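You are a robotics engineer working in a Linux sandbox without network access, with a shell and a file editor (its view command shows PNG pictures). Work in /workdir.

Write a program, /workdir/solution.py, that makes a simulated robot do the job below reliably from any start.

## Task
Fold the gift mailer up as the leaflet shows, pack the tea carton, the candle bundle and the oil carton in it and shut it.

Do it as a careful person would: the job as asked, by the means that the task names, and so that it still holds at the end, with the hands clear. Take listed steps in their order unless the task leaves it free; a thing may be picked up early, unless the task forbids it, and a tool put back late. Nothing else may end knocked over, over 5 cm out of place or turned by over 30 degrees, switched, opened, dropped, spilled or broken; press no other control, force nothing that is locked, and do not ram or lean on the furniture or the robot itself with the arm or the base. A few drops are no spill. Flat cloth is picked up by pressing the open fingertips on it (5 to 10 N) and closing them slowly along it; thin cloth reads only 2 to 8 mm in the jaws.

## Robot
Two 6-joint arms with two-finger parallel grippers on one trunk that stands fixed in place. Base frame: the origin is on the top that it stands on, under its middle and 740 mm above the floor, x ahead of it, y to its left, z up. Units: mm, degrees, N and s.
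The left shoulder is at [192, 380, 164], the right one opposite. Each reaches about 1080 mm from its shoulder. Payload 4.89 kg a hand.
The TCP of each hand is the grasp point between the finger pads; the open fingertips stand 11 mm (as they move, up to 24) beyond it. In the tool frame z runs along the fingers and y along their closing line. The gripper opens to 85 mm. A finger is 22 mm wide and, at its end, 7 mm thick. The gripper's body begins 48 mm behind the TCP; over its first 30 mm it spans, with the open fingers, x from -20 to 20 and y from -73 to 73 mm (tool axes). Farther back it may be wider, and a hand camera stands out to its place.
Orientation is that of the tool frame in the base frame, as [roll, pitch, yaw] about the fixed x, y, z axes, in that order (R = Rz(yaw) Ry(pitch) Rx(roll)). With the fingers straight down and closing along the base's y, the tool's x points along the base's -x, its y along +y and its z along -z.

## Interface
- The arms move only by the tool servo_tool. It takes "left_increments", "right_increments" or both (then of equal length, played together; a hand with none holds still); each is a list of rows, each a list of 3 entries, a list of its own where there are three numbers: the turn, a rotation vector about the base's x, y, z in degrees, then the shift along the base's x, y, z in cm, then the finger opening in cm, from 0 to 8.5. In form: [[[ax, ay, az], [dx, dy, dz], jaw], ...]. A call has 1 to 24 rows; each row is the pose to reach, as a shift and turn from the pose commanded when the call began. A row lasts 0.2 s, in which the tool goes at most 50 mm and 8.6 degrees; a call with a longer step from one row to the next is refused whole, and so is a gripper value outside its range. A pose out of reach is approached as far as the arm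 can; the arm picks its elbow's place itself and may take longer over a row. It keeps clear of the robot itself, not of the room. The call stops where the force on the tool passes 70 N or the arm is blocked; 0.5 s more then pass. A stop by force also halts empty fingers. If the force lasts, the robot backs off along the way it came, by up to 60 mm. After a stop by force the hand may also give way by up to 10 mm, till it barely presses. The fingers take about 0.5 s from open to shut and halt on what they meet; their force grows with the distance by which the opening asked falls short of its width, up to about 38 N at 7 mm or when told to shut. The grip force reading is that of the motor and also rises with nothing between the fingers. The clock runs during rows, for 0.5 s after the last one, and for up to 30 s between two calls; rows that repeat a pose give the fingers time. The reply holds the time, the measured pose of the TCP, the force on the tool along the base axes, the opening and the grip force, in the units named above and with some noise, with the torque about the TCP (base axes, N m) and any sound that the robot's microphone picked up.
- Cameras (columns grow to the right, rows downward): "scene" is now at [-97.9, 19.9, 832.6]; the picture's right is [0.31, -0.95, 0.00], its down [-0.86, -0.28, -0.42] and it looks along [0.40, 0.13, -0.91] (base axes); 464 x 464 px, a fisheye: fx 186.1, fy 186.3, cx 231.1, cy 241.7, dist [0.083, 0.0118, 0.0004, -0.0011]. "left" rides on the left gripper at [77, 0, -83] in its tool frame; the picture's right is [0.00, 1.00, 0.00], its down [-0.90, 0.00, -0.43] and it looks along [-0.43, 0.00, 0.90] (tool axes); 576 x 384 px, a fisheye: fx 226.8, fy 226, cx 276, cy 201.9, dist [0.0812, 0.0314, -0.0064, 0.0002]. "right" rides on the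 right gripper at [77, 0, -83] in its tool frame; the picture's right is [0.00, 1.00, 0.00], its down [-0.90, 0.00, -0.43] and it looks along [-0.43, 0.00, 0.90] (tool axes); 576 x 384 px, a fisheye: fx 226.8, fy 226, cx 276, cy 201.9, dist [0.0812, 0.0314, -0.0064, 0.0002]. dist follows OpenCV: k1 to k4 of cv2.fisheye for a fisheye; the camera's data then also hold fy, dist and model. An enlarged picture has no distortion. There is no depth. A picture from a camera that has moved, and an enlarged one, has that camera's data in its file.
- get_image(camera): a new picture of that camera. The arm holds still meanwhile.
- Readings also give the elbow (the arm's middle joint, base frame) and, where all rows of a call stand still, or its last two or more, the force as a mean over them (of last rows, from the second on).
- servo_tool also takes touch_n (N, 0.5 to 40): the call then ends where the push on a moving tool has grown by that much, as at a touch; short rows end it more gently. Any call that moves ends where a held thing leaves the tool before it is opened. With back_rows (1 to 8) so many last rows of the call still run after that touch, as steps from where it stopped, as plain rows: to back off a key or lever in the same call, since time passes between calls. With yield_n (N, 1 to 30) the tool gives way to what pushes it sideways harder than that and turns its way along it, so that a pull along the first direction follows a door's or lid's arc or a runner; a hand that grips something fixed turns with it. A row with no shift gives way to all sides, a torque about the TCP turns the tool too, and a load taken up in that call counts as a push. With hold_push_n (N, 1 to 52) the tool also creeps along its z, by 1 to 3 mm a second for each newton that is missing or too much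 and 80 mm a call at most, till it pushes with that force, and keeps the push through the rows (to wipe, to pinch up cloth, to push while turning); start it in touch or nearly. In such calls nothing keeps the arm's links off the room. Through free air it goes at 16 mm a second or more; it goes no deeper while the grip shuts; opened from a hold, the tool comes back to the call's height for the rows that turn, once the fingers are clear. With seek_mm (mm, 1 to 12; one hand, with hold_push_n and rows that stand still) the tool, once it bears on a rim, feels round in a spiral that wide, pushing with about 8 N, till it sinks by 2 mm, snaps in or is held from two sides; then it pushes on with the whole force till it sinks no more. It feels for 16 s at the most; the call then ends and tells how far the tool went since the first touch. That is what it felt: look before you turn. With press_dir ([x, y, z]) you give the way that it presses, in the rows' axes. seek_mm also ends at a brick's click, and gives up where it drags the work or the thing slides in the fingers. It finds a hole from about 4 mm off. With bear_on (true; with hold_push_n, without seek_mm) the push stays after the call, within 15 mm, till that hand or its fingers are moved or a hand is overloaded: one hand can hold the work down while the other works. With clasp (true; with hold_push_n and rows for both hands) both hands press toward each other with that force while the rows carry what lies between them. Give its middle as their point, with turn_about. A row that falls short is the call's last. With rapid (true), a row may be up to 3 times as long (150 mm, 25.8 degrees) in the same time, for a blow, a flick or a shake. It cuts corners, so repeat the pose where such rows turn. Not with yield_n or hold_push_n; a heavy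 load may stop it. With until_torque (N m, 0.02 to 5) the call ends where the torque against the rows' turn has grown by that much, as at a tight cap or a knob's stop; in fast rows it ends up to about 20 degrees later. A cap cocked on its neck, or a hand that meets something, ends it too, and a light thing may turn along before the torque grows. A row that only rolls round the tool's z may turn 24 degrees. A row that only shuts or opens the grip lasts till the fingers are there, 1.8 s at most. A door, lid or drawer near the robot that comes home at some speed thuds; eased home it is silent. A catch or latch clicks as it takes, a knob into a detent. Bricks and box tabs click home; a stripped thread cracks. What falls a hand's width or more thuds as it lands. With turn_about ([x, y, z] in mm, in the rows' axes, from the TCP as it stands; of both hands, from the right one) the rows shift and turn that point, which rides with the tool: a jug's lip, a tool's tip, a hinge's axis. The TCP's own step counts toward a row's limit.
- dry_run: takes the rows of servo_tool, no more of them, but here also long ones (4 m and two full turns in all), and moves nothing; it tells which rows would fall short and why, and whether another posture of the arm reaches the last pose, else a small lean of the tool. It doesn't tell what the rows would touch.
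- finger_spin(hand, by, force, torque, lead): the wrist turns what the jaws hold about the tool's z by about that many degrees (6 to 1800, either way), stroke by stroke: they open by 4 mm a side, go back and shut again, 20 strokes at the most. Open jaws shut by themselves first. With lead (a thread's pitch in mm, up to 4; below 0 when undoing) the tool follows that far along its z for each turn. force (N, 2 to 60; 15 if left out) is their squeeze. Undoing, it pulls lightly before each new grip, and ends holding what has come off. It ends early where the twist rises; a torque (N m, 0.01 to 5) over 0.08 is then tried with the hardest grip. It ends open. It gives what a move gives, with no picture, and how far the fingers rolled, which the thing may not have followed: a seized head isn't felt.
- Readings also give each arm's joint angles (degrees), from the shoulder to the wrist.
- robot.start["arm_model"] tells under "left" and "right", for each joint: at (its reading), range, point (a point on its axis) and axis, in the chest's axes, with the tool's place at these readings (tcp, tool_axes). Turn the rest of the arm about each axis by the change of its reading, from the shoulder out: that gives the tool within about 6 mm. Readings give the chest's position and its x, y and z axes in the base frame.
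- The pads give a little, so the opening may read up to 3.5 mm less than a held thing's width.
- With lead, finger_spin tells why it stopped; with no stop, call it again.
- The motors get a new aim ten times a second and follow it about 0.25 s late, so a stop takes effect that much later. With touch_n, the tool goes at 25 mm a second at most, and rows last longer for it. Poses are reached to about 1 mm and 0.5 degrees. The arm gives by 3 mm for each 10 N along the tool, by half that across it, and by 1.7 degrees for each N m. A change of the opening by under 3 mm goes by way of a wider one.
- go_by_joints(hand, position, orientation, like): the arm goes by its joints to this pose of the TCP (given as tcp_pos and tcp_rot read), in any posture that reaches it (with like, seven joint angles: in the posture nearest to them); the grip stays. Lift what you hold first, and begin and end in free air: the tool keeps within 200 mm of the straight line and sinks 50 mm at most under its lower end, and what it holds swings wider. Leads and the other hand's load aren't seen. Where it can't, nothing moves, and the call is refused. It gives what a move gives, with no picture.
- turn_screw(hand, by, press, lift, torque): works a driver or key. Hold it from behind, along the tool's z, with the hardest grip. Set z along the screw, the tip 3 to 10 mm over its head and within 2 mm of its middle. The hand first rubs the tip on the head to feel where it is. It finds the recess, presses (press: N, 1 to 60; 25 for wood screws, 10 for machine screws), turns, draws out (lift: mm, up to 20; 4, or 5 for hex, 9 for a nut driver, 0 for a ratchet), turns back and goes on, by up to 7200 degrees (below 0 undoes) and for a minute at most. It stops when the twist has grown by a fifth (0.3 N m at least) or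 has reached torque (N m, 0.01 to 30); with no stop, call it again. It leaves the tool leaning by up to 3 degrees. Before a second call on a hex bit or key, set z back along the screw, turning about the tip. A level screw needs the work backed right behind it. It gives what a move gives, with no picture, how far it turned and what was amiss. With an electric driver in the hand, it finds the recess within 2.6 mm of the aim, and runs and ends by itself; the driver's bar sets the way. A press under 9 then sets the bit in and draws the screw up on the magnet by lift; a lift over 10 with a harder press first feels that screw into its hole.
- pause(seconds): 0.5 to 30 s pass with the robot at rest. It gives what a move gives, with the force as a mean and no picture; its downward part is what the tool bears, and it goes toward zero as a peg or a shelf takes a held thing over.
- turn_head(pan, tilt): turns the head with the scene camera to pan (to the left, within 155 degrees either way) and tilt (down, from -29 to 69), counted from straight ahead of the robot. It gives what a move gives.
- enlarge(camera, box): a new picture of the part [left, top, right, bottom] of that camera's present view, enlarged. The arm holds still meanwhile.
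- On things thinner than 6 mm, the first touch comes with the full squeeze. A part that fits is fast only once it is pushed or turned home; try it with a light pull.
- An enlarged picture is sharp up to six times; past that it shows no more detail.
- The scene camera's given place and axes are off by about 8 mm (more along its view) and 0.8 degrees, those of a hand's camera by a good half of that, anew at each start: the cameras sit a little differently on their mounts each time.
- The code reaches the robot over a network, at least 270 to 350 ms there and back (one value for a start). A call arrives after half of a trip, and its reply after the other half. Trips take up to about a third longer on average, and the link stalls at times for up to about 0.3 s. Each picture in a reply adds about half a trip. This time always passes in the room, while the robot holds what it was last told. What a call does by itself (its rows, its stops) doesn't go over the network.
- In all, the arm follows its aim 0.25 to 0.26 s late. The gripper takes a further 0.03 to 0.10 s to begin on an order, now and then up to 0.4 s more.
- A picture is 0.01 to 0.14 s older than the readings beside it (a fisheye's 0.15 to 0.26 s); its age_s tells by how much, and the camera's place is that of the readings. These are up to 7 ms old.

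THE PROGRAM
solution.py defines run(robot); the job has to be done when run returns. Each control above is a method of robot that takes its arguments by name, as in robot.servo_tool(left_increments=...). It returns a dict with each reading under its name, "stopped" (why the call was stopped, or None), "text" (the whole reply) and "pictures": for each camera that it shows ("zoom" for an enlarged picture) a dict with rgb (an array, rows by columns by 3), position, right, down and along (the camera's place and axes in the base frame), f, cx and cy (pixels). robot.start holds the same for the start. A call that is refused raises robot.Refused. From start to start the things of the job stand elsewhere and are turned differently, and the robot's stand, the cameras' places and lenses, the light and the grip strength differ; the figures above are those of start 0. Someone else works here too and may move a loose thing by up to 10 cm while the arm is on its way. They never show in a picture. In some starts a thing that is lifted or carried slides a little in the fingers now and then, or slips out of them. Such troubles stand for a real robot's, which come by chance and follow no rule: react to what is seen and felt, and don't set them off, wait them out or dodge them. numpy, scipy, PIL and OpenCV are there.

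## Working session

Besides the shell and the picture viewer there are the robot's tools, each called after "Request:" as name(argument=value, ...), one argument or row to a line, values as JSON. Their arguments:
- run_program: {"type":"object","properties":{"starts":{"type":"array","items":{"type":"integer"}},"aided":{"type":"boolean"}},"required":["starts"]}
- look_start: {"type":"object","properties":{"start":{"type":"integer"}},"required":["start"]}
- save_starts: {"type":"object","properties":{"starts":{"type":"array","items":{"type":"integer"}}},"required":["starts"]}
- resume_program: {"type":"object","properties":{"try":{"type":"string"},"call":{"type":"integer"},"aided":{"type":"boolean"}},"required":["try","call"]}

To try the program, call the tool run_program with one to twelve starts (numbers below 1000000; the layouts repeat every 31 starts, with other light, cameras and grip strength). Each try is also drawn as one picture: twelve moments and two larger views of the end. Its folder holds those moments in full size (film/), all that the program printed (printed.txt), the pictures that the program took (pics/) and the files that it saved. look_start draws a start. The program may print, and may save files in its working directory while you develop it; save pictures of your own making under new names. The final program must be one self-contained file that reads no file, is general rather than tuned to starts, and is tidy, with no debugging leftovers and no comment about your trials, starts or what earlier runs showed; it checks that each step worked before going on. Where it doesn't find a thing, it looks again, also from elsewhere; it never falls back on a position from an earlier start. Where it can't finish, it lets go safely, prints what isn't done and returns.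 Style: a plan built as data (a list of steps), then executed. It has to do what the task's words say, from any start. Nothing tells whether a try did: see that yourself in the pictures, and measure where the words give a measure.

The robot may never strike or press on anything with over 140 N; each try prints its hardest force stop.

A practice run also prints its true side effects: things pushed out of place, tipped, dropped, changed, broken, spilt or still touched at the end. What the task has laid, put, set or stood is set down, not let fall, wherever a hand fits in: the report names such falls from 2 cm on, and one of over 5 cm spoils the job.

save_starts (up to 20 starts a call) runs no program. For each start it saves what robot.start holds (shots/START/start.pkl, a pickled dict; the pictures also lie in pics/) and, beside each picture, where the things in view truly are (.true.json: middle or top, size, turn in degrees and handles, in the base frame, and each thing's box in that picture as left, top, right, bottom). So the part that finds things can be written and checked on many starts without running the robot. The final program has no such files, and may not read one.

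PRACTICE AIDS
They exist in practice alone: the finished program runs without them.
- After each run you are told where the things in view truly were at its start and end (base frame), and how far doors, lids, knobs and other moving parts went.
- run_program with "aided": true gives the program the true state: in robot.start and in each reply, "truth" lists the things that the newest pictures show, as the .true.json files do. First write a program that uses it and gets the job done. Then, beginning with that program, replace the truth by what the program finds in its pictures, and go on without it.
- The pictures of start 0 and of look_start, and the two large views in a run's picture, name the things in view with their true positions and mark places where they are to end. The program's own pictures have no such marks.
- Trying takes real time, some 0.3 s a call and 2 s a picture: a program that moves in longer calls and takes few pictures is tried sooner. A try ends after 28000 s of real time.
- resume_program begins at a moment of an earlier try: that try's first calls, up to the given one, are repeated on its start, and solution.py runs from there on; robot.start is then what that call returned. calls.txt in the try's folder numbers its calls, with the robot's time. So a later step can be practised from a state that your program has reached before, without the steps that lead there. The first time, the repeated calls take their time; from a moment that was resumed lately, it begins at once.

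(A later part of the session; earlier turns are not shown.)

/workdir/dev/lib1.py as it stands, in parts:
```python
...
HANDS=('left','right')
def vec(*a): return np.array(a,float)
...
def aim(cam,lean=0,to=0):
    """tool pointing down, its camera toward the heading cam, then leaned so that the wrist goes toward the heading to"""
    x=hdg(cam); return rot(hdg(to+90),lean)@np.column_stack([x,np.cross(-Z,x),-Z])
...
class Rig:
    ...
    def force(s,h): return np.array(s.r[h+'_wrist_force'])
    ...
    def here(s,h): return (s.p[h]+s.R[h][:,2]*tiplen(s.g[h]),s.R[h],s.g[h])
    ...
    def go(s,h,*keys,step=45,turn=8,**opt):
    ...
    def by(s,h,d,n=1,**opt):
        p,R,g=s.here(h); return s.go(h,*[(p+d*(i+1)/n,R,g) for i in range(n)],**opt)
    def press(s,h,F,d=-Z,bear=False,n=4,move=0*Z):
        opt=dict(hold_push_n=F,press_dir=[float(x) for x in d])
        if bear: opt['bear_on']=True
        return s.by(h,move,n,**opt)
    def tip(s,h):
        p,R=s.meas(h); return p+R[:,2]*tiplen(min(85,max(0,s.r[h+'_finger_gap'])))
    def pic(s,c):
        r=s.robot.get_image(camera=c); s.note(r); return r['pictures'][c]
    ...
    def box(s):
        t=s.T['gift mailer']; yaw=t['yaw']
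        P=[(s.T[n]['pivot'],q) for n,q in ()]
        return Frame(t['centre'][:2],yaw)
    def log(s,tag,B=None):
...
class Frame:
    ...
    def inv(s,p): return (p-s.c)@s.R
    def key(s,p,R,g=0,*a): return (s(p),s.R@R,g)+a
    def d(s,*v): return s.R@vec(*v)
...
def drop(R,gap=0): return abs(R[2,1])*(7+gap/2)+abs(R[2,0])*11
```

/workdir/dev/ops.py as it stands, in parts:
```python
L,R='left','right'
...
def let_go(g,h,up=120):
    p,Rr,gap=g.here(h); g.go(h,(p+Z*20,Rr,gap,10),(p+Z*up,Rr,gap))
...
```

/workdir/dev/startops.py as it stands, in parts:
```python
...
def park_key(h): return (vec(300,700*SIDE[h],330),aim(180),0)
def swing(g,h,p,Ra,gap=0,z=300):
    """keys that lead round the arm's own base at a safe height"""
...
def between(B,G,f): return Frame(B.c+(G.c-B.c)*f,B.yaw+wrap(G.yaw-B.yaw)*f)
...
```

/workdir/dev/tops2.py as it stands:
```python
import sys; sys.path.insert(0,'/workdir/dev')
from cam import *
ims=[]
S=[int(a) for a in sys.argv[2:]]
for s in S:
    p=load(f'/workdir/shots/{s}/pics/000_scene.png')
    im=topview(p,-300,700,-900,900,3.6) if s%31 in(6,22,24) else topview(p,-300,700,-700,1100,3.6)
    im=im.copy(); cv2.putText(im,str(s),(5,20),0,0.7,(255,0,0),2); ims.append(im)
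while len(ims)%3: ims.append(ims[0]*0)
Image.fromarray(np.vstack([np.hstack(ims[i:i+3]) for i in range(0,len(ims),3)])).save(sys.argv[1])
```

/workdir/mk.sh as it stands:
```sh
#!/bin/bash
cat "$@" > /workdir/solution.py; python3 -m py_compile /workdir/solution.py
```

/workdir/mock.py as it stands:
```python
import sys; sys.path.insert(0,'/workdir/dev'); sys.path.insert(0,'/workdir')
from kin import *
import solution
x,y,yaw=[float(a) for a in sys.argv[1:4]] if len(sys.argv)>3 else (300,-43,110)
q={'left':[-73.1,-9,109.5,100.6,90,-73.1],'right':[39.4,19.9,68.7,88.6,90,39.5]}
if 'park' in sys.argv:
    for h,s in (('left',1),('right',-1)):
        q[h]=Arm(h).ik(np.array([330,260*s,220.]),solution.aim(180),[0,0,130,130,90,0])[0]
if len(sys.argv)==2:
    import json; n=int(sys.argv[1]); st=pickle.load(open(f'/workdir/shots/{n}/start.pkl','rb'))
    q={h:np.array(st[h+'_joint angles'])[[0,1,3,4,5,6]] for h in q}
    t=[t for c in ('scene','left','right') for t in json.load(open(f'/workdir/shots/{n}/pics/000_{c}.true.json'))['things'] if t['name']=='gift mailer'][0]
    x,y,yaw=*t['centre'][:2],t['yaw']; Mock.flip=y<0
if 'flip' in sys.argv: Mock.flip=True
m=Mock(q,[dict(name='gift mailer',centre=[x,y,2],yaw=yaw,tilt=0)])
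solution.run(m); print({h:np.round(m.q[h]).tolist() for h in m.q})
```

```bash
cd /workdir; for d in runs/045_* runs/046* runs/047*; do echo == $d; cut -c1-200 $d/printed.txt | head -30; done; grep -n "hold_push" runs/016_start0/solution.py | head; head -8 runs/016_start0/printed.txt | cut -c1-220
```

```text
== runs/045_start0
slide left (-100, 0) 62 0
[9] pressed t=19.1 L:-100.2,-1.7,2.0 F(3.5,1.9,18.6) g86 R:-911.1,165.9,329.1 F(0.5,0.4,-0.4) g0 | 206,221,2 y106 t0 
STOP stopped in row 3 (left hand): the force on the tool passed its limit at 70 N (the readings are from after the stop); the commanded pose is now the mea
[10] stop t=20.6 L:244.4,95.2,1.5 F(-1.5,1.9,5.7) g86 R:297.8,-700.5,329.1 F(1.0,-0.1,-0.2) g0 | 215,201,2 y105 t0 LWT=1
ABORT force
== runs/045_start16
slide left (-100, 0) 1 0
[8] pressed t=18.4 L:-100.4,0.4,2.4 F(5.9,2.9,19.4) g86 R:-429.7,1036.4,329.9 F(-0.4,-0.5,0.0) g0 | 251,420,2 y160 t0 
[9] slid t=23.4 L:-99.8,-0.4,-6.2 F(4.2,-6.7,20.0) g88 R:-258.7,651.8,330.1 F(0.2,0.2,-0.2) g0 | 289,60,2 y159 t0 
slide left (0, 95) 90 0
[13] pressed t=32.0 L:-0.5,96.1,2.6 F(4.9,-3.0,19.2) g86 R:-283.6,707.2,330.1 F(1.5,0.6,0.4) g0 | 289,61,2 y159 t0 
[14] slid t=33.6 L:-0.7,93.5,1.3 F(3.5,-7.8,17.7) g87 R:-270.2,647.0,330.1 F(0.6,-0.1,-0.9) g0 | 289,19,2 y158 t0 
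slide left (0, 0) 80 -68
[18] pressed t=42.6 L:-0.8,0.2,2.2 F(5.7,-2.8,20.0) g86 R:-280.2,663.2,330.1 F(0.3,0.1,-0.4) g0 | 289,19,2 y158 t0 
[19] slid t=46.5 L:-1.1,-1.8,-3.2 F(0.3,-0.8,18.0) g88 R:-700.7,-10.4,330.1 F(0.1,-0.2,0.0) g0 | 289,18,2 y158 t0 
slide left (0, 0) 80 -68
[23] pressed t=55.9 L:-0.4,1.0,2.3 F(4.5,-1.6,19.9) g86 R:-279.8,662.2,330.1 F(-0.6,0.3,0.2) g0 | 289,18,2 y158 t0 
[24] slid t=59.7 L:-0.2,-1.8,-3.5 F(0.2,2.0,19.0) g88 R:-700.7,-10.4,330.1 F(0.3,-0.4,0.7) g0 | 289,18,2 y158 t0 
slide left (0, 0) 80 -68
[28] pressed t=69.3 L:-1.6,1.3,2.4 F(4.7,-2.2,20.6) g86 R:-279.8,662.2,330.1 F(-0.4,0.6,-0.5) g0 | 289,18,2 y158 t0 
[29] slid t=73.2 L:-0.2,-1.1,-3.0 F(1.6,-0.5,19.5) g88 R:-700.7,-10.4,330.1 F(-1.1,-0.7,0.6) g0 | 289,18,2 y158 t0 
SHORT right hand out of reach, approached as far as the arm can row 20 (row 20: the arm would meet the other arm; short by 28.0 mm and 5.0 degrees)
SHORT right hand out of reach, approached as far as the arm can row 1 (row 1: the arm would meet the other arm; short by 30.0 mm and 5.0 degrees)
SHORT left hand out of reach, approached as far as the arm can row 1 (row 1: the arm would meet the other arm; short by 36.0 mm and 2.0 degrees)
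[47] hold t=116.5 L:19.2,31.3,243.2 F(-0.3,-0.4,-0.2) g0 R:-64.9,38.7,300.4 F(-0.5,1.1,0.4) g0 | 289,18,2 y158 t0 
ABORT hold
== runs/045_start22
slide left (0, 245) 13 0
[9] pressed t=19.6 L:-0.5,246.3,2.3 F(-5.0,-4.1,19.7) g86 R:562.5,168.7,330.5 F(0.9,-0.6,0.4) g0 | 36,-175,2 y-80 t0 
[10] slid t=24.2 L:3.2,246.3,0.8 F(6.9,-3.0,20.8) g86 R:944.1,87.2,330.4 F(-0.3,0.2,-1.1) g0 | 73,38,2 y-60 t0 LLWG=1 RLWG=1
slide left (175, 0) -20 0
SHORT left hand out of reach, approached as far as the arm can row 16 (row 16: the arm would meet the other arm; short by 34.0 mm and 0.0 degrees)
SHORT left hand out of reach, approached as far as the arm can row 1 (row 1: the arm would meet the other arm; short by 6.0 mm and 0.0 degrees)
SHORT left hand out of reach, approached as far as the arm can row 1 (row 1: the arm would meet the robot's body; short by 0.0 mm and 0.0 degrees)
[15] pressed t=32.9 L:174.5,1.1,295.7 F(0.5,-0.6,0.3) g85 R:753.1,-172.9,330.4 F(-0.3,-0.2,-0.3) g0 | 73,39,2 y-60 t0 RLWG=1
[16] slid t=35.7 L:175.7,0.3,235.8 F(-0.8,0.4,-0.9) g85 R:917.0,-240.9,330.4 F(0.6,0.4,0.5) g0 | 73,39,2 y-60 t0 LLWG=1 RLWG=1
slide left (175, 0) -20 0
SHORT left hand out of reach, approached as far as the arm can row 8 (row 8: the arm would meet the other arm; short by 28.0 mm and 0.0 degrees)
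SHORT left hand out of reach, approached as far as the arm can row 1 (row 1: the arm would meet the robot's body; short by 0.0 mm and 0.0 degrees)
[20] pressed t=41.9 L:173.1,-1.1,289.1 F(-0.1,-0.1,-0.7) g85 R:753.1,-172.8,330.4 F(0.1,-0.3,-0.8) g0 | 73,39,2 y-60 t0 RLWG=1
[21] slid t=44.7 L:175.1,0.2,228.5 F(-0.6,-0.5,0.0) g85 R:917.0,-240.9,330.4 F(0.7,-0.3,-0.9) g0 | 73,39,2 y-60 t0 LLWG=1 RLWG=1
slide left (175, 0) 30 15
[25] pressed t=53.1 L:172.5,-0.5,2.4 F(-5.8,-0.3,18.9) g86 R:753.2,-173.0,330.5 F(-0.8,0.1,-0.4) g0 | 73,39,2 y-60 t0 RLWG=1
[26] slid t=57.2 L:177.1,-1.7,0.8 F(0.8,-7.1,21.2) g86 R:784.5,-615.1,330.4 F(-0.6,-0.1,-0.5) g0 | 133,183,2 y-39 t0 RLWG=1 RWT=1
slide left (175, 0) 82 -6
[30] pressed t=65.4 L:177.4,-2.2,2.5 F(-5.1,-0.2,17.4) g85 R:685.8,-581.8,330.4 F(-0.6,-0.2,0.4) g0 | 133,184,2 y-39 t0 RLWG=1
[31] slid t=67.4 L:176.9,-2.2,1.2 F(0.1,-7.6,20.5) g85 R:784.6,-615.0,330.4 F(-0.0,0.3,-0.3) g0 | 146,236,2 y-37 t0 RLWG=1
slide left (175, 0) 82 -9
[35] pressed t=75.5 L:173.4,1.9,2.4 F(-5.3,-0.2,22.2) g86 R:675.0,-667.5,330.4 F(-0.4,0.1,0.4) g0 | 146,237,2 y-36 t0 RLWG=1
[36] slid t=77.1 L:177.3,-1.2,1.5 F(1.5,-7.0,19.2) g87 R:784.5,-615.1,330.4 F(-0.1,-0.1,0.1) g0 | 159,259,2 y-39 t0 RLWG=1
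STOP stopped in row 3 (left hand): the held thing left the tool; the commanded pose is now the measured one
slide left (175, 0) 79 39
[41] pressed t=86.1 L:174.3,-2.9,2.4 F(-5.7,-0.6,21.7) g86 R:713.4,-657.1,330.3 F(-0.0,0.2,-0.2) g0 | 159,260,2 y-39 t0 RLWG=1
[42] slid t=89.1 L:175.1,-2.2,0.8 F(-4.4,-6.7,19.4) g86 R:69.9,-1039.6,330.2 F(-0.4,-0.3,-0.4) g0 | 223,300,2 y-8 t0 RLWG=1
slide left (175, 0) 84 7
[46] pressed t=97.1 L:176.3,-1.3,2.6 F(-5.4,-0.4,19.9) g86 R:199.3,-983.7,330.2 F(0.1,0.0,0.2) g0 | 222,301,2 y-7 t0 RBE=1 RLWG=1
[47] slid t=98.8 L:175.1,-2.3,1.1 F(-1.1,-6.8,15.7) g86 R:69.9,-1039.6,330.2 F(-0.1,-0.3,-0.5) g0 | 230,319,2 y-2 t0 RBE=1 RLWG=1
== runs/045_start29
slide left (0, 190) 40 0
[9] pressed t=19.1 L:-0.3,191.6,2.3 F(3.8,-4.9,19.6) g85 R:-13.5,1004.6,329.2 F(-0.5,0.3,-0.2) g0 | 198,299,2 y-175 t0 
STOP stopped in row 3 (left hand): the force on the tool passed its limit at 70 N (the readings are from after the stop); the commanded pose is now the mea
[10] stop t=20.6 L:224.7,80.0,2.1 F(0.3,1.3,4.8) g85 R:299.1,-700.5,329.2 F(0.3,-0.3,0.7) g0 | 207,277,2 y-175 t0 LBE=1 LLWG=1 RLWG=1
ABORT force
== runs/046_start0
0 6 0 x [-22.  -2.   1.] [2.6 1.3 5.6] [201.7 -55.2   2.8]
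0 6 0 y [ 2. 26. -1.] [-1.6 -0.9 11.8] [201.    4.3   2.9]
0 6 0 X [20. -4. -1.] [-1.2 -1.   2.7] [261.1   5.    3.1]
0 6 0 Y [  3. -12.   0.] [-3.6  5.1 15. ] [261.3 -54.8   2.8]
0 15 0 x [-32.  -3.   1.] [ 6.3  2.6 14.8] [207.9 -49.    2.8]
0 15 0 y [ 1. 30.  0.] [-1.2 -4.8 14.2] [205.7   9.3   2.8]
STOP stopped in row 3 (left hand): the force on the tool passed its limit at 70 N (the readings are from after the stop); the commanded pose is now the mea
[16] stop t=68.4 L:222.4,10.5,3.3 F(0.6,-0.3,-0.7) g0 R:298.9,-699.3,328.8 F(-0.2,0.4,0.7) g0 | 280,-9,2 y109 t0 
ABORT force
== runs/047_start0
STOP stopped in row 11 (left hand): the force on the tool passed its limit at 70 N (the readings are from after the stop); the commanded pose is now the me
[7] stop t=48.1 L:221.2,-56.1,2.9 F(-0.4,1.6,4.2) g0 R:298.9,-699.1,328.8 F(-0.3,-0.3,-0.3) g0 | 276,-45,2 y111 t0 RBE=1
ABORT force
86:    opt=dict(hold_push_n=F,press_dir=[0,0,-1])
101:        g.go(h,(G(U,0,z),G.tool(-Z,Y),85),step=15,turn=3,hold_push_n=30); g.log('drag',h,G); print(g.r[h+'_torque'])
[2] press t=7.6 r:[-49.5, 1.3, 2.2] F[-4.5, 6.6, 29.1] g85.5
[-0.14, 0.15, -0.02]
[3] drag t=12.5 r:[-46.6, -0.1, -13.7] F[9.1, 0.7, 27.5] g88.0
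[-0.16, 0.08, -0.02]
     [293.0, -12.0, 2.0] 110.0 0 BW=0 FW=0 LBE=0 LFE=0 LIW=-0 LLW=0 LOW=0 LWT=-0 L=-0 RBE=0 ROW=0
[4] up t=13.7 r:[-50.7, -0.5, 17.0] F[0.3, -0.1, -1.1] g86.3
[6] press t=17.3 r:[2.1, 1.0, 2.1] F[-2.7, 6.2, 28.6] g85.5
[-0.16, 0.2, -0.04]
```

```bash
cd /workdir; python3 dev/tops2.py pics/t1.png 0 20 9 12 16 29 30 7 22
```

```text
(no output)
```

View /workdir/pics/t1.png

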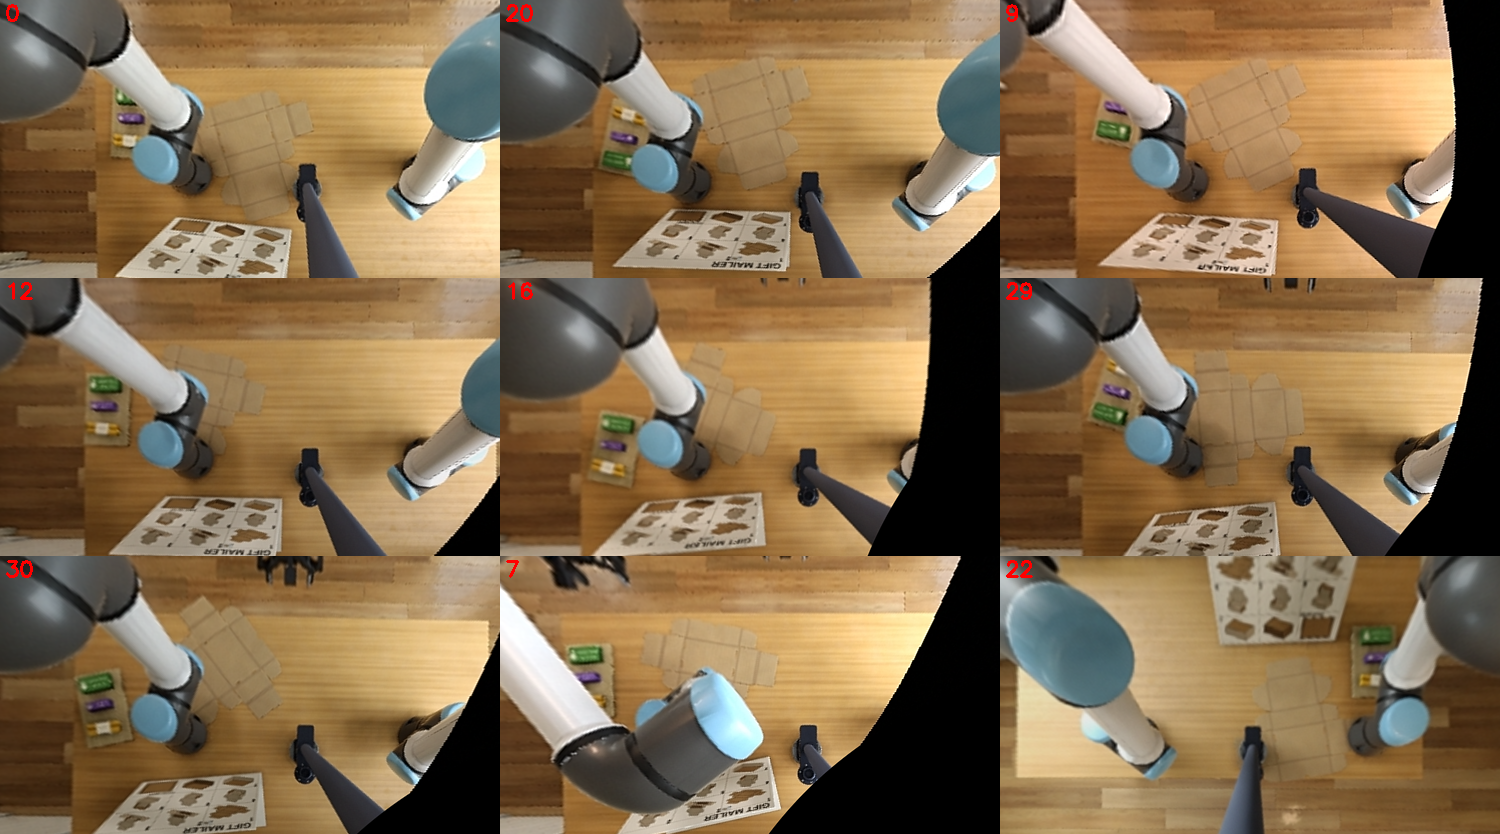

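```bash
cd /workdir; cat > dev/e6.py <<'EOF'
def run(robot):
    g=Rig(robot)
    try: job(g)
    except Abort as e: print('ABORT',e)
def tab(g,h,B,su,v,camu):
    V=aim(0 if camu>0 else 180); K=lambda d,z,gap,st=45:B.key((su*(238.3+11+d),v,z),V,gap,st)
    g.go(h,*swing(g,h,K(12,120,40)[0],B.R@V,40,200),K(12,22,40),K(12,5,40,12),K(12,2,40,4))
    g.press(h,3,n=6); g.log('table',B); z=g.tip(h)[2]
    g.go(h,K(-8,z+0.6,40,3)); g.log('pushed',B)
    g.go(h,K(-10,z+0.6,30,2),K(-11,z+0.6,22,2),K(-11,z+0.6,17),K(-11,z+0.6,12),K(-11,z+0.6,12),K(-11,z+0.6,12)); g.log('shut',B); print(g.r[h+'_finger_gap'],g.r[h+'_gripper_force'])
    g.pic(h)
    return K,z,V
def job(g):
    g.pic('scene'); B=g.box(); h=R
    K,z,V=tab(g,h,B,-1,32.5,-1)
    g.keep=True
    g.by(h,Z*3,2); g.log('up',B)
    p=B.inv(g.here(h)[0])
    for G in (Frame((280,0),B.yaw),Frame((290,0),180)):
        g.go(h,*[between(B,G,f).key(p,V,12,25) for f in np.linspace(0,1,5)[1:]],turn=5); g.log('carried',G); B=G
        g.pic('scene'); g.log('seen',G)
    g.pic(h)
    g.go(h,G.key(p,V,36),G.key(p,V,36),G.key(p-X*15+Z*20,V,36,10),G.key(p+Z*100,V,36)); g.log('off',G)
    g.pic('scene'); g.log('seen',G)
EOF
./mk.sh dev/lib1.py dev/ops.py dev/startops.py dev/e6.py; python3 mock.py 0 | grep '!!\|ABORT'
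```

```text
(no output)
```

Request:
run_program(
  starts=[0],
  aided=true,
)

```text
start 0: the program ran to its end; ended at 27 s after 14 calls; force stops 0; side effects: none; picture: runs/048_start0/film.png
truly, at the start (base frame, mm): gift mailer middle [206.0, 221.0, 2.0], turned 106.0 degrees; tea carton middle [333.0, 618.0, 18.0], turned -91.0 degrees; gift mailer inside top [202.0, 220.0, 3.0], turned 106.0 degrees; candle bundle middle [173.0, 625.0, 18.0], turned -96.0 degrees; oil carton middle [253.0, 622.0, 20.0], turned -91.0 degrees; order board middle [248.0, 622.0, 4.0], turned -93.0 degrees; gift mailer left front ear middle [330.0, 128.0, 2.0], turned to -0.0 degrees (shut 90.0, open 0.0); gift mailer left inner wall middle [262.0, 22.0, 2.0], turned to 0.0 degrees (shut 90.0, open 0.0); gift mailer left wall top middle [252.0, 57.0, 2.0], turned to 0.0 degrees (shut 90.0, open 0.0); gift mailer left outer wall middle [242.0, 93.0, 2.0], turned to 0.0 degrees (shut 90.0, open 0.0); gift mailer front wall middle [297.0, 247.0, 2.0], turned to 0.0 degrees (shut 90.0, open 0.0)
truly, at the end (base frame, mm): gift mailer middle [201.0, 235.0, 2.0], turned 106.0 degrees; tea carton middle [333.0, 618.0, 18.0], turned -91.0 degrees; gift mailer inside top [197.0, 234.0, 3.0], turned 106.0 degrees; candle bundle middle [173.0, 625.0, 18.0], turned -96.0 degrees; oil carton middle [253.0, 622.0, 20.0], turned -91.0 degrees; gift mailer left front ear middle [325.0, 144.0, 2.0], turned to 0.0 degrees (shut 90.0, open 0.0); gift mailer left inner wall middle [259.0, 36.0, 2.0], turned to -0.0 degrees (shut 90.0, open 0.0); order board middle [248.0, 622.0, 4.0], turned -93.0 degrees; gift mailer left outer wall middle [238.0, 108.0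, 2.0], turned to 0.0 degrees (shut 90.0, open 0.0); gift mailer front wall middle [292.0, 262.0, 2.0], turned to 0.0 degrees (shut 90.0, open 0.0); gift mailer left back ear middle [145.0, 91.0, 2.0], turned to 0.0 degrees (shut 90.0, open 0.0)
truly, parts that move: gift mailer left front ear turns from 90 (shut) to 0 (open) degrees: -0 at the start, -0 to -0 on the way, 0 at the end; gift mailer left inner wall turns from 90 (shut) to 0 (open) degrees: 0 at the start, 0 to 0 on the way, -0 at the end; gift mailer left wall top turns from 90 (shut) to 0 (open) degrees: 0 at the start, 0 to 0 on the way, -0 at the end; gift mailer left outer wall turns from 90 (shut) to 0 (open) degrees: 0 at the start, 0 to 0 on the way, 0 at the end; gift mailer front wall turns from 90 (shut) to 0 (open) degrees: 0 at the start, 0 to 0 on the way, 0 at the end; gift mailer left back ear turns from 90 (shut) to 0 (open) degrees: 0 at the start, 0 to 0 on the way, 0 at the end; gift mailer left lid wing turns from 90 (shut) to 0 (open) degrees: 0 at the start, 0 to 0 on the way, 0 at the end; gift mailer back wall turns from 90 (shut) to 0 (open) degrees: -0 at the start, -0 to -0 on the way, -0 at the end
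[3] table t=8.1 L:510.8,-254.7,258.8 F(0.2,-0.8,-0.5) g85 R:-260.7,32.3,0.2 F(-0.0,0.3,2.9) g40 | 206,221,2 y106 t0 
[4] pushed t=10.4 L:510.8,-254.7,258.8 F(-0.3,-1.2,0.2) g85 R:-241.2,32.0,0.2 F(-0.5,0.1,-0.1) g40 | 202,229,2 y106 t0 
[5] shut t=12.7 L:510.8,-254.7,258.8 F(-0.5,0.8,0.1) g85 R:-239.1,32.5,0.5 F(-0.7,-1.4,0.5) g12 | 201,235,2 y106 t0 
11.5 0.1
[7] up t=14.6 L:510.8,-254.7,258.8 F(-0.1,-0.1,0.1) g85 R:-239.2,33.0,4.2 F(-0.3,0.2,0.5) g12 | 201,235,2 y106 t0 
[8] carried t=17.9 L:743.6,-244.4,258.8 F(0.3,-0.2,0.4) g85 R:-237.2,32.2,2.8 F(-0.1,0.2,-0.2) g12 | 201,235,2 y106 t0 
[9] seen t=17.9 L:743.6,-244.4,258.8 F(0.3,-0.2,0.4) g85 R:-237.2,32.2,2.8 F(-0.1,0.2,-0.2) g12 | 201,235,2 y106 t0 
[10] carried t=22.5 L:-20.0,-782.2,258.8 F(0.0,-0.3,-0.8) g85 R:-238.7,33.9,4.2 F(-0.6,0.1,0.5) g12 | 201,235,2 y106 t0 
[11] seen t=22.5 L:-20.0,-782.2,258.8 F(0.0,-0.3,-0.8) g85 R:-238.7,33.9,4.2 F(-0.6,0.1,0.5) g12 | 201,235,2 y106 t0 
[13] off t=25.9 L:-20.0,-782.1,258.8 F(0.5,0.4,-0.2) g85 R:-239.6,33.0,105.6 F(0.2,0.0,-0.7) g36 | 201,235,2 y106 t0 
[14] seen t=25.9 L:-20.0,-782.1,258.8 F(0.5,0.4,-0.2) g85 R:-239.6,33.0,105.6 F(0.2,0.0,-0.7) g36 | 201,235,2 y106 t0
```

```bash
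cd /workdir; ls runs/048_start0/pics; python3 - <<'EOF'
from PIL import Image
import glob
f=sorted(glob.glob('runs/048_start0/pics/*right.png'))
print(f)
im=Image.open(f[-2]).crop((150,120,410,340)).resize((1040,880),Image.BICUBIC); im.save('pics/t2.png')
EOF
```

```text
000_left.json
000_left.png
000_right.json
000_right.png
000_scene.json
000_scene.png
001_scene.json
001_scene.png
008_right.json
008_right.png
012_scene.json
012_scene.png
014_scene.json
014_scene.png
015_right.json
015_right.png
017_scene.json
017_scene.png
['runs/048_start0/pics/000_right.png', 'runs/048_start0/pics/008_right.png', 'runs/048_start0/pics/015_right.png']
```

View /workdir/pics/t2.png

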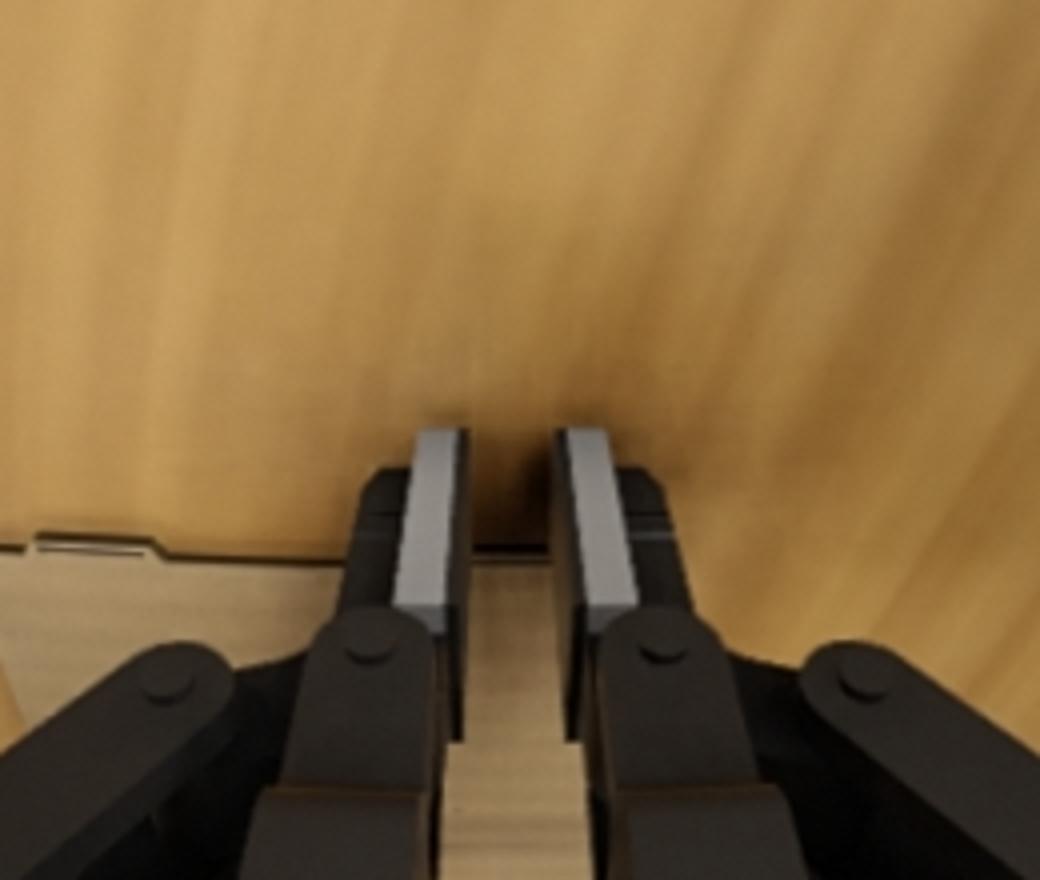

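```bash
cd /workdir; cat > dev/e5.py <<'EOF'
def run(robot):
    g=Rig(robot)
    try: job(g)
    except Abort as e: print('ABORT',e)
def job(g):
    g.pic('scene'); B=g.box()
    for h in HANDS: let_go(g,h)
    g.go(R,*swing(g,R,*park_key(R)))
    h=L
    def pose(): t=g.T['gift mailer']; return vec(t['centre'][0],t['centre'][1],t['yaw'])
    for gap,dz,lean,st in ((0,2,0,20),(0,4,0,20),(0,4,0,45),(0,8,0,20),(0,8,0,45),(0,4,0,8),(40,4,0,20),(40,8,0,45),(0,4,15,20),(0,4,30,20),(85,3,0,20),(85,6,0,45)):
        for s in (1,-1):
            B=g.box(); V=B.R@aim(0 if gap else 90,lean,90); p=B(-40*s,0,3+drop(V))
            g.go(h,(p+Z*30,V,gap),(p+Z*8,V,gap),(p-Z*dz,V,gap,4),(p-Z*dz,V,gap))
            a=pose(); f0=g.force(h)
            try: g.go(h,(p-Z*dz+B.d(100*s,0,0),V,gap,st))
            except Abort: pass
            print(gap,dz,lean,st,s,(pose()-a)[:2]@B.R[:2,:2]//1,pose()[2]-a[2],f0[2],(g.force(h)@B.R).round(1),g.tip(h)[2].round(1))
            g.by(h,Z*30)
EOF
./mk.sh dev/lib1.py dev/ops.py dev/startops.py dev/e5.py
```

```text
(no output)
```

Request:
resume_program(
  try="016_start0",
  call=14,
  aided=true,
)

```text
start 0: the program ran to its end; ended at 161 s after 78 calls; force stops 7, the hardest at 136 N; side effects: none; picture: runs/049_start0/film.png
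truly, at the start (base frame, mm): gift mailer middle [206.0, 221.0, 2.0], turned 106.0 degrees; tea carton middle [333.0, 618.0, 18.0], turned -91.0 degrees; gift mailer inside top [202.0, 220.0, 3.0], turned 106.0 degrees; candle bundle middle [173.0, 625.0, 18.0], turned -96.0 degrees; oil carton middle [253.0, 622.0, 20.0], turned -91.0 degrees; order board middle [248.0, 622.0, 4.0], turned -93.0 degrees; gift mailer left front ear middle [330.0, 128.0, 2.0], turned to -0.0 degrees (shut 90.0, open 0.0); gift mailer left inner wall middle [262.0, 22.0, 2.0], turned to 0.0 degrees (shut 90.0, open 0.0); gift mailer left wall top middle [252.0, 57.0, 2.0], turned to 0.0 degrees (shut 90.0, open 0.0); gift mailer left outer wall middle [242.0, 93.0, 2.0], turned to 0.0 degrees (shut 90.0, open 0.0); gift mailer front wall middle [297.0, 247.0, 2.0], turned to 0.0 degrees (shut 90.0, open 0.0)
truly, at the end (base frame, mm): gift mailer middle [168.0, 248.0, 2.0], turned 124.0 degrees; tea carton middle [333.0, 618.0, 18.0], turned -91.0 degrees; gift mailer inside top [164.0, 245.0, 3.0], turned 124.0 degrees; candle bundle middle [173.0, 625.0, 18.0], turned -96.0 degrees; oil carton middle [253.0, 622.0, 20.0], turned -91.0 degrees; gift mailer front wall middle [247.0, 300.0, 2.0], turned to 0.5 degrees (shut 90.0, open 0.0); gift mailer back wall middle [88.0, 195.0, 2.0], turned to -0.0 degrees (shut 90.0, open 0.0); gift mailer left outer wall middle [241.0, 137.0, 2.0], turned to 0.0 degrees (shut 90.0, open 0.0); gift mailer left front ear middle [314.0, 198.0, 2.0], turned to 0.5 degrees (shut 90.0, open 0.0); gift mailer left back ear middle [157.0, 94.0, 2.0], turned to 0.7 degrees (shut 90.0, open 0.0); gift mailer right outer wall middle [94.0, 358.0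, 2.0], turned to 0.1 degrees (shut 90.0, open 0.0); gift mailer left wall top middle [262.0, 106.0, 2.0], turned to 0.0 degrees (shut 90.0, open 0.0); gift mailer right front ear middle [178.0, 402.0, 2.0], turned to 0.5 degrees (shut 90.0, open 0.0); gift mailer right wall top middle [74.0, 389.0, 2.0], turned to -0.1 degrees (shut 90.0, open 0.0); gift mailer left inner wall middle [282.0, 76.0, 2.0], turned to -0.0 degrees (shut 90.0, open 0.0); gift mailer lid middle [10.0, 143.0, 2.0], turned to 0.0 degrees (shut 90.0, open 0.0)
truly, parts that move: gift mailer left front ear turns from 90 (shut) to 0 (open) degrees: -0 at the start, -0 to 0.5 on the way, 0.5 at the end; gift mailer left inner wall turns from 90 (shut) to 0 (open) degrees: 0 at the start, 0 to 0 on the way, -0 at the end; gift mailer left wall top turns from 90 (shut) to 0 (open) degrees: 0 at the start, -0.1 to 0 on the way, 0 at the end; gift mailer left outer wall turns from 90 (shut) to 0 (open) degrees: 0 at the start, 0 to 0.3 on the way, 0 at the end; gift mailer front wall turns from 90 (shut) to 0 (open) degrees: 0 at the start, 0 to 0.6 on the way, 0.5 at the end; gift mailer left back ear turns from 90 (shut) to 0 (open) degrees: 0.3 at the start, 0.3 to 0.7 on the way, 0.7 at the end; gift mailer back wall turns from 90 (shut) to 0 (open) degrees: 0 at the start, 0 to 0.1 on the way, -0 at the end; gift mailer left lid wing turns from 90 (shut) to 0 (open) degrees: 0.3 at the start, 0.2 to 0.3 on the way, 0.3 at the end
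] 2.6
STOP stopped in row 1 (left hand): the held thing left the tool; the commanded pose is now the measured one
SHORT left hand out of reach, approached as far as the arm can row 1 (row 1: the arm would meet the robot's body; short by 18.0 mm and 0.0 degrees)
SHORT left hand out of reach, approached as far as the arm can row 1 (row 1: the arm would meet the robot's body; short by 26.0 mm and 0.0 degrees)
40 8 0 45 -1 [0. 0.] 0.0 -0.5 [-0.3 -0.3 -0.1] 17.3
SHORT left hand out of reach, approached as far as the arm can row 1 (row 1: the arm would meet the robot's body; short by 4.0 mm and 0.0 degrees)
0 4 15 20 1 [ 6. -1.] 0.0 9.8 [-2.8  1.1  9.4] 5.6
SHORT left hand out of reach, approached as far as the arm can row 1 (row 1: the arm would meet the robot's body; short by 10.0 mm and 0.0 degrees)
0 4 15 20 -1 [0. 0.] 0.0 -1.2 [-0.1  0.6  0.3] 35.0
SHORT left hand out of reach, approached as far as the arm can row 2 (row 2: the arm would meet the robot's body; short by 10.0 mm and 0.0 degrees)
0 4 30 20 1 [15. -1.] 1.0 21.6 [-2.5  5.2 20.6] 8.0
SHORT left hand out of reach, approached as far as the arm can row 1 (row 1: the arm would meet the robot's body; short by 14.0 mm and 0.0 degrees)
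0 4 30 20 -1 [0. 0.] 0.0 -0.4 [-1.2  0.7 -0.5] 34.5
SHORT left hand out of reach, approached as far as the arm can row 15 (row 15: the arm would meet the robot's body; short by 13.0 mm and 0.0 degrees)
SHORT left hand out of reach, approached as far as the arm can row 1 (row 1: the arm would meet the robot's body; short by 17.0 mm and 0.0 degrees)
85 3 0 20 1 [0. 0.] 0.0 0.2 [ 0.7 -0.6  0.6] 26.1
SHORT left hand out of reach, approached as far as the arm can row 1 (row 1: the arm would meet the robot's body; short by 15.0 mm and 0.0 degrees)
85 3 0 20 -1 [0. 0.] 0.0 0.1 [ 0.5 -0.7 -0.1] 47.2
SHORT left hand out of reach, approached as far as the arm can row 3 (row 3: the arm would meet the robot's body; short by 12.0 mm and 0.0 degrees)
SHORT left hand out of reach, approached as far as the arm can row 1 (row 1: the arm would meet the robot's body; short by 34.0 mm and 0.0 degrees)
85 6 0 45 1 [0. 0.] 0.0 0.3 [ 0.3 -0.6 -0.3] 22.9
SHORT left hand out of reach, approached as far as the arm can row 1 (row 1: the arm would meet the robot's body; short by 18.0 mm and 0.0 degrees)
SHORT left hand out of reach, approached as far as the arm can row 1 (row 1: the arm would meet the robot's body; short by 34.0 mm and 0.0 degrees)
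85 6 0 45 -1 [0. 0.] 0.0 0.3 [-0.4 -0.1  0.5] 47.5
```

```bash
cd /workdir; grep -v SHORT runs/049_start0/printed.txt | cut -c1-130 | head -40
```

```text
0 2 0 20 1 [26. -2.] 2.0 2.1 [-1.  -0.1  2.3] 2.9
STOP stopped in row 4 (left hand): the force on the tool passed its limit at 70 N (the readings are from after the stop); the comm
[10] stop t=50.5 L:292.5,-15.5,3.2 F(0.4,-0.5,0.5) g0 R:298.4,-698.8,329.1 F(1.4,-0.2,-0.4) g0 | 294,-21,2 y112 t0 
0 2 0 20 -1 [-4. -1.] 0.0 6.2 [-0.6 -0.2  0.5] 3.2
0 4 0 20 1 [48. -2.] 2.0 14.8 [-3.6  1.9 11.9] 2.9
STOP stopped in row 2 (left hand): the force on the tool passed its limit at 70 N (the readings are from after the stop); the comm
[16] stop t=60.1 L:262.9,55.8,3.0 F(0.6,0.0,0.5) g0 R:298.5,-698.7,329.1 F(0.0,-0.9,-0.5) g0 | 279,22,2 y114 t0 RBE=1
0 4 0 20 -1 [-3. -2.] 0.0 17.2 [-0.2 -0.5  0.5] 3.0
0 4 0 45 1 [38. -1.] 2.0 10.8 [-4.3 -0.8 14.5] 2.9
STOP stopped in row 3 (left hand): the force on the tool passed its limit at 70 N (the readings are from after the stop); the comm
[22] stop t=69.4 L:259.2,65.1,3.1 F(-0.2,-0.3,1.7) g0 R:298.7,-698.4,329.5 F(-0.1,0.2,0.4) g0 | 267,50,2 y115 t0 
0 4 0 45 -1 [-9. -1.] -1.0 6.0 [-0.2  0.3  1.7] 3.1
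0 8 0 20 1 [53. -2.] 2.0 19.0 [-6.8  1.6 17. ] 2.8
STOP stopped in row 2 (left hand): the force on the tool passed its limit at 70 N (the readings are from after the stop); the comm
[28] stop t=79.5 L:227.3,133.5,3.1 F(-0.1,-0.5,1.2) g0 R:298.6,-698.2,329.5 F(-1.0,0.2,-0.2) g0 | 245,100,2 y117 t0 
0 8 0 20 -1 [0. 0.] 0.0 22.1 [-0.4  0.3  1.2] 3.1
STOP stopped in row 3 (left hand): the force on the tool passed its limit at 70 N (the readings are from after the stop); the comm
[31] stop t=84.9 L:221.5,148.8,3.0 F(-0.7,-0.2,3.2) g0 R:298.7,-698.2,329.5 F(0.4,0.1,0.6) g0 | 227,139,2 y118 t0 RBE=1
0 8 0 45 1 [42. -2.] 1.0 20.3 [0.1 0.7 3.2] 3.0
STOP stopped in row 2 (left hand): the force on the tool passed its limit at 136 N (the readings are from after the stop); the com
[34] stop t=89.5 L:213.3,165.1,3.0 F(5.3,-4.1,2.9) g0 R:298.7,-698.2,329.6 F(0.7,0.3,1.0) g0 | 227,138,2 y119 t0 FW=1 RBE=1 RFE=1
0 8 0 45 -1 [-1.  0.] 1.0 27.1 [-6.1 -2.8  2.9] 3.0
0 4 0 8 1 [45. -3.] 2.0 10.1 [-4.3 -0.4  9.8] 2.7
STOP stopped in row 13 (left hand): the force on the tool passed its limit at 70 N (the readings are from after the stop); the com
[40] stop t=102.5 L:230.8,138.7,2.9 F(0.6,-0.3,0.3) g0 R:298.7,-698.3,329.5 F(-0.1,0.1,-0.3) g0 | 205,181,2 y121 t0 FW=1 RBE=1 RFE
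0 4 0 8 -1 [0. 0.] 0.0 -0.6 [-0.6 -0.4  0.3] 2.9
40 4 0 20 1 [38. -2.] 1.0 15.6 [-4.7  0.  15.1] 3.0
40 4 0 20 -1 [-5. -1.] 0.0 0.0 [ 5.7  1.4 16. ] 3.0
40 8 0 45 1 [16. -1.] 1.0 25.9 [-8.3  1.1 18.3] 2.6
STOP stopped in row 1 (left hand): the held thing left the tool; the commanded pose is now the measured one
40 8 0 45 -1 [0. 0.] 0.0 -0.5 [-0.3 -0.3 -0.1] 17.3
0 4 15 20 1 [ 6. -1.] 0.0 9.8 [-2.8  1.1  9.4] 5.6
0 4 15 20 -1 [0. 0.] 0.0 -1.2 [-0.1  0.6  0.3] 35.0
0 4 30 20 1 [15. -1.] 1.0 21.6 [-2.5  5.2 20.6] 8.0
0 4 30 20 -1 [0. 0.] 0.0 -0.4 [-1.2  0.7 -0.5] 34.5
85 3 0 20 1 [0. 0.] 0.0 0.2 [ 0.7 -0.6  0.6] 26.1
85 3 0 20 -1 [0. 0.] 0.0 0.1 [ 0.5 -0.7 -0.1] 47.2
85 6 0 45 1 [0. 0.] 0.0 0.3 [ 0.3 -0.6 -0.3] 22.9
85 6 0 45 -1 [0. 0.] 0.0 0.3 [-0.4 -0.1  0.5] 47.5
```

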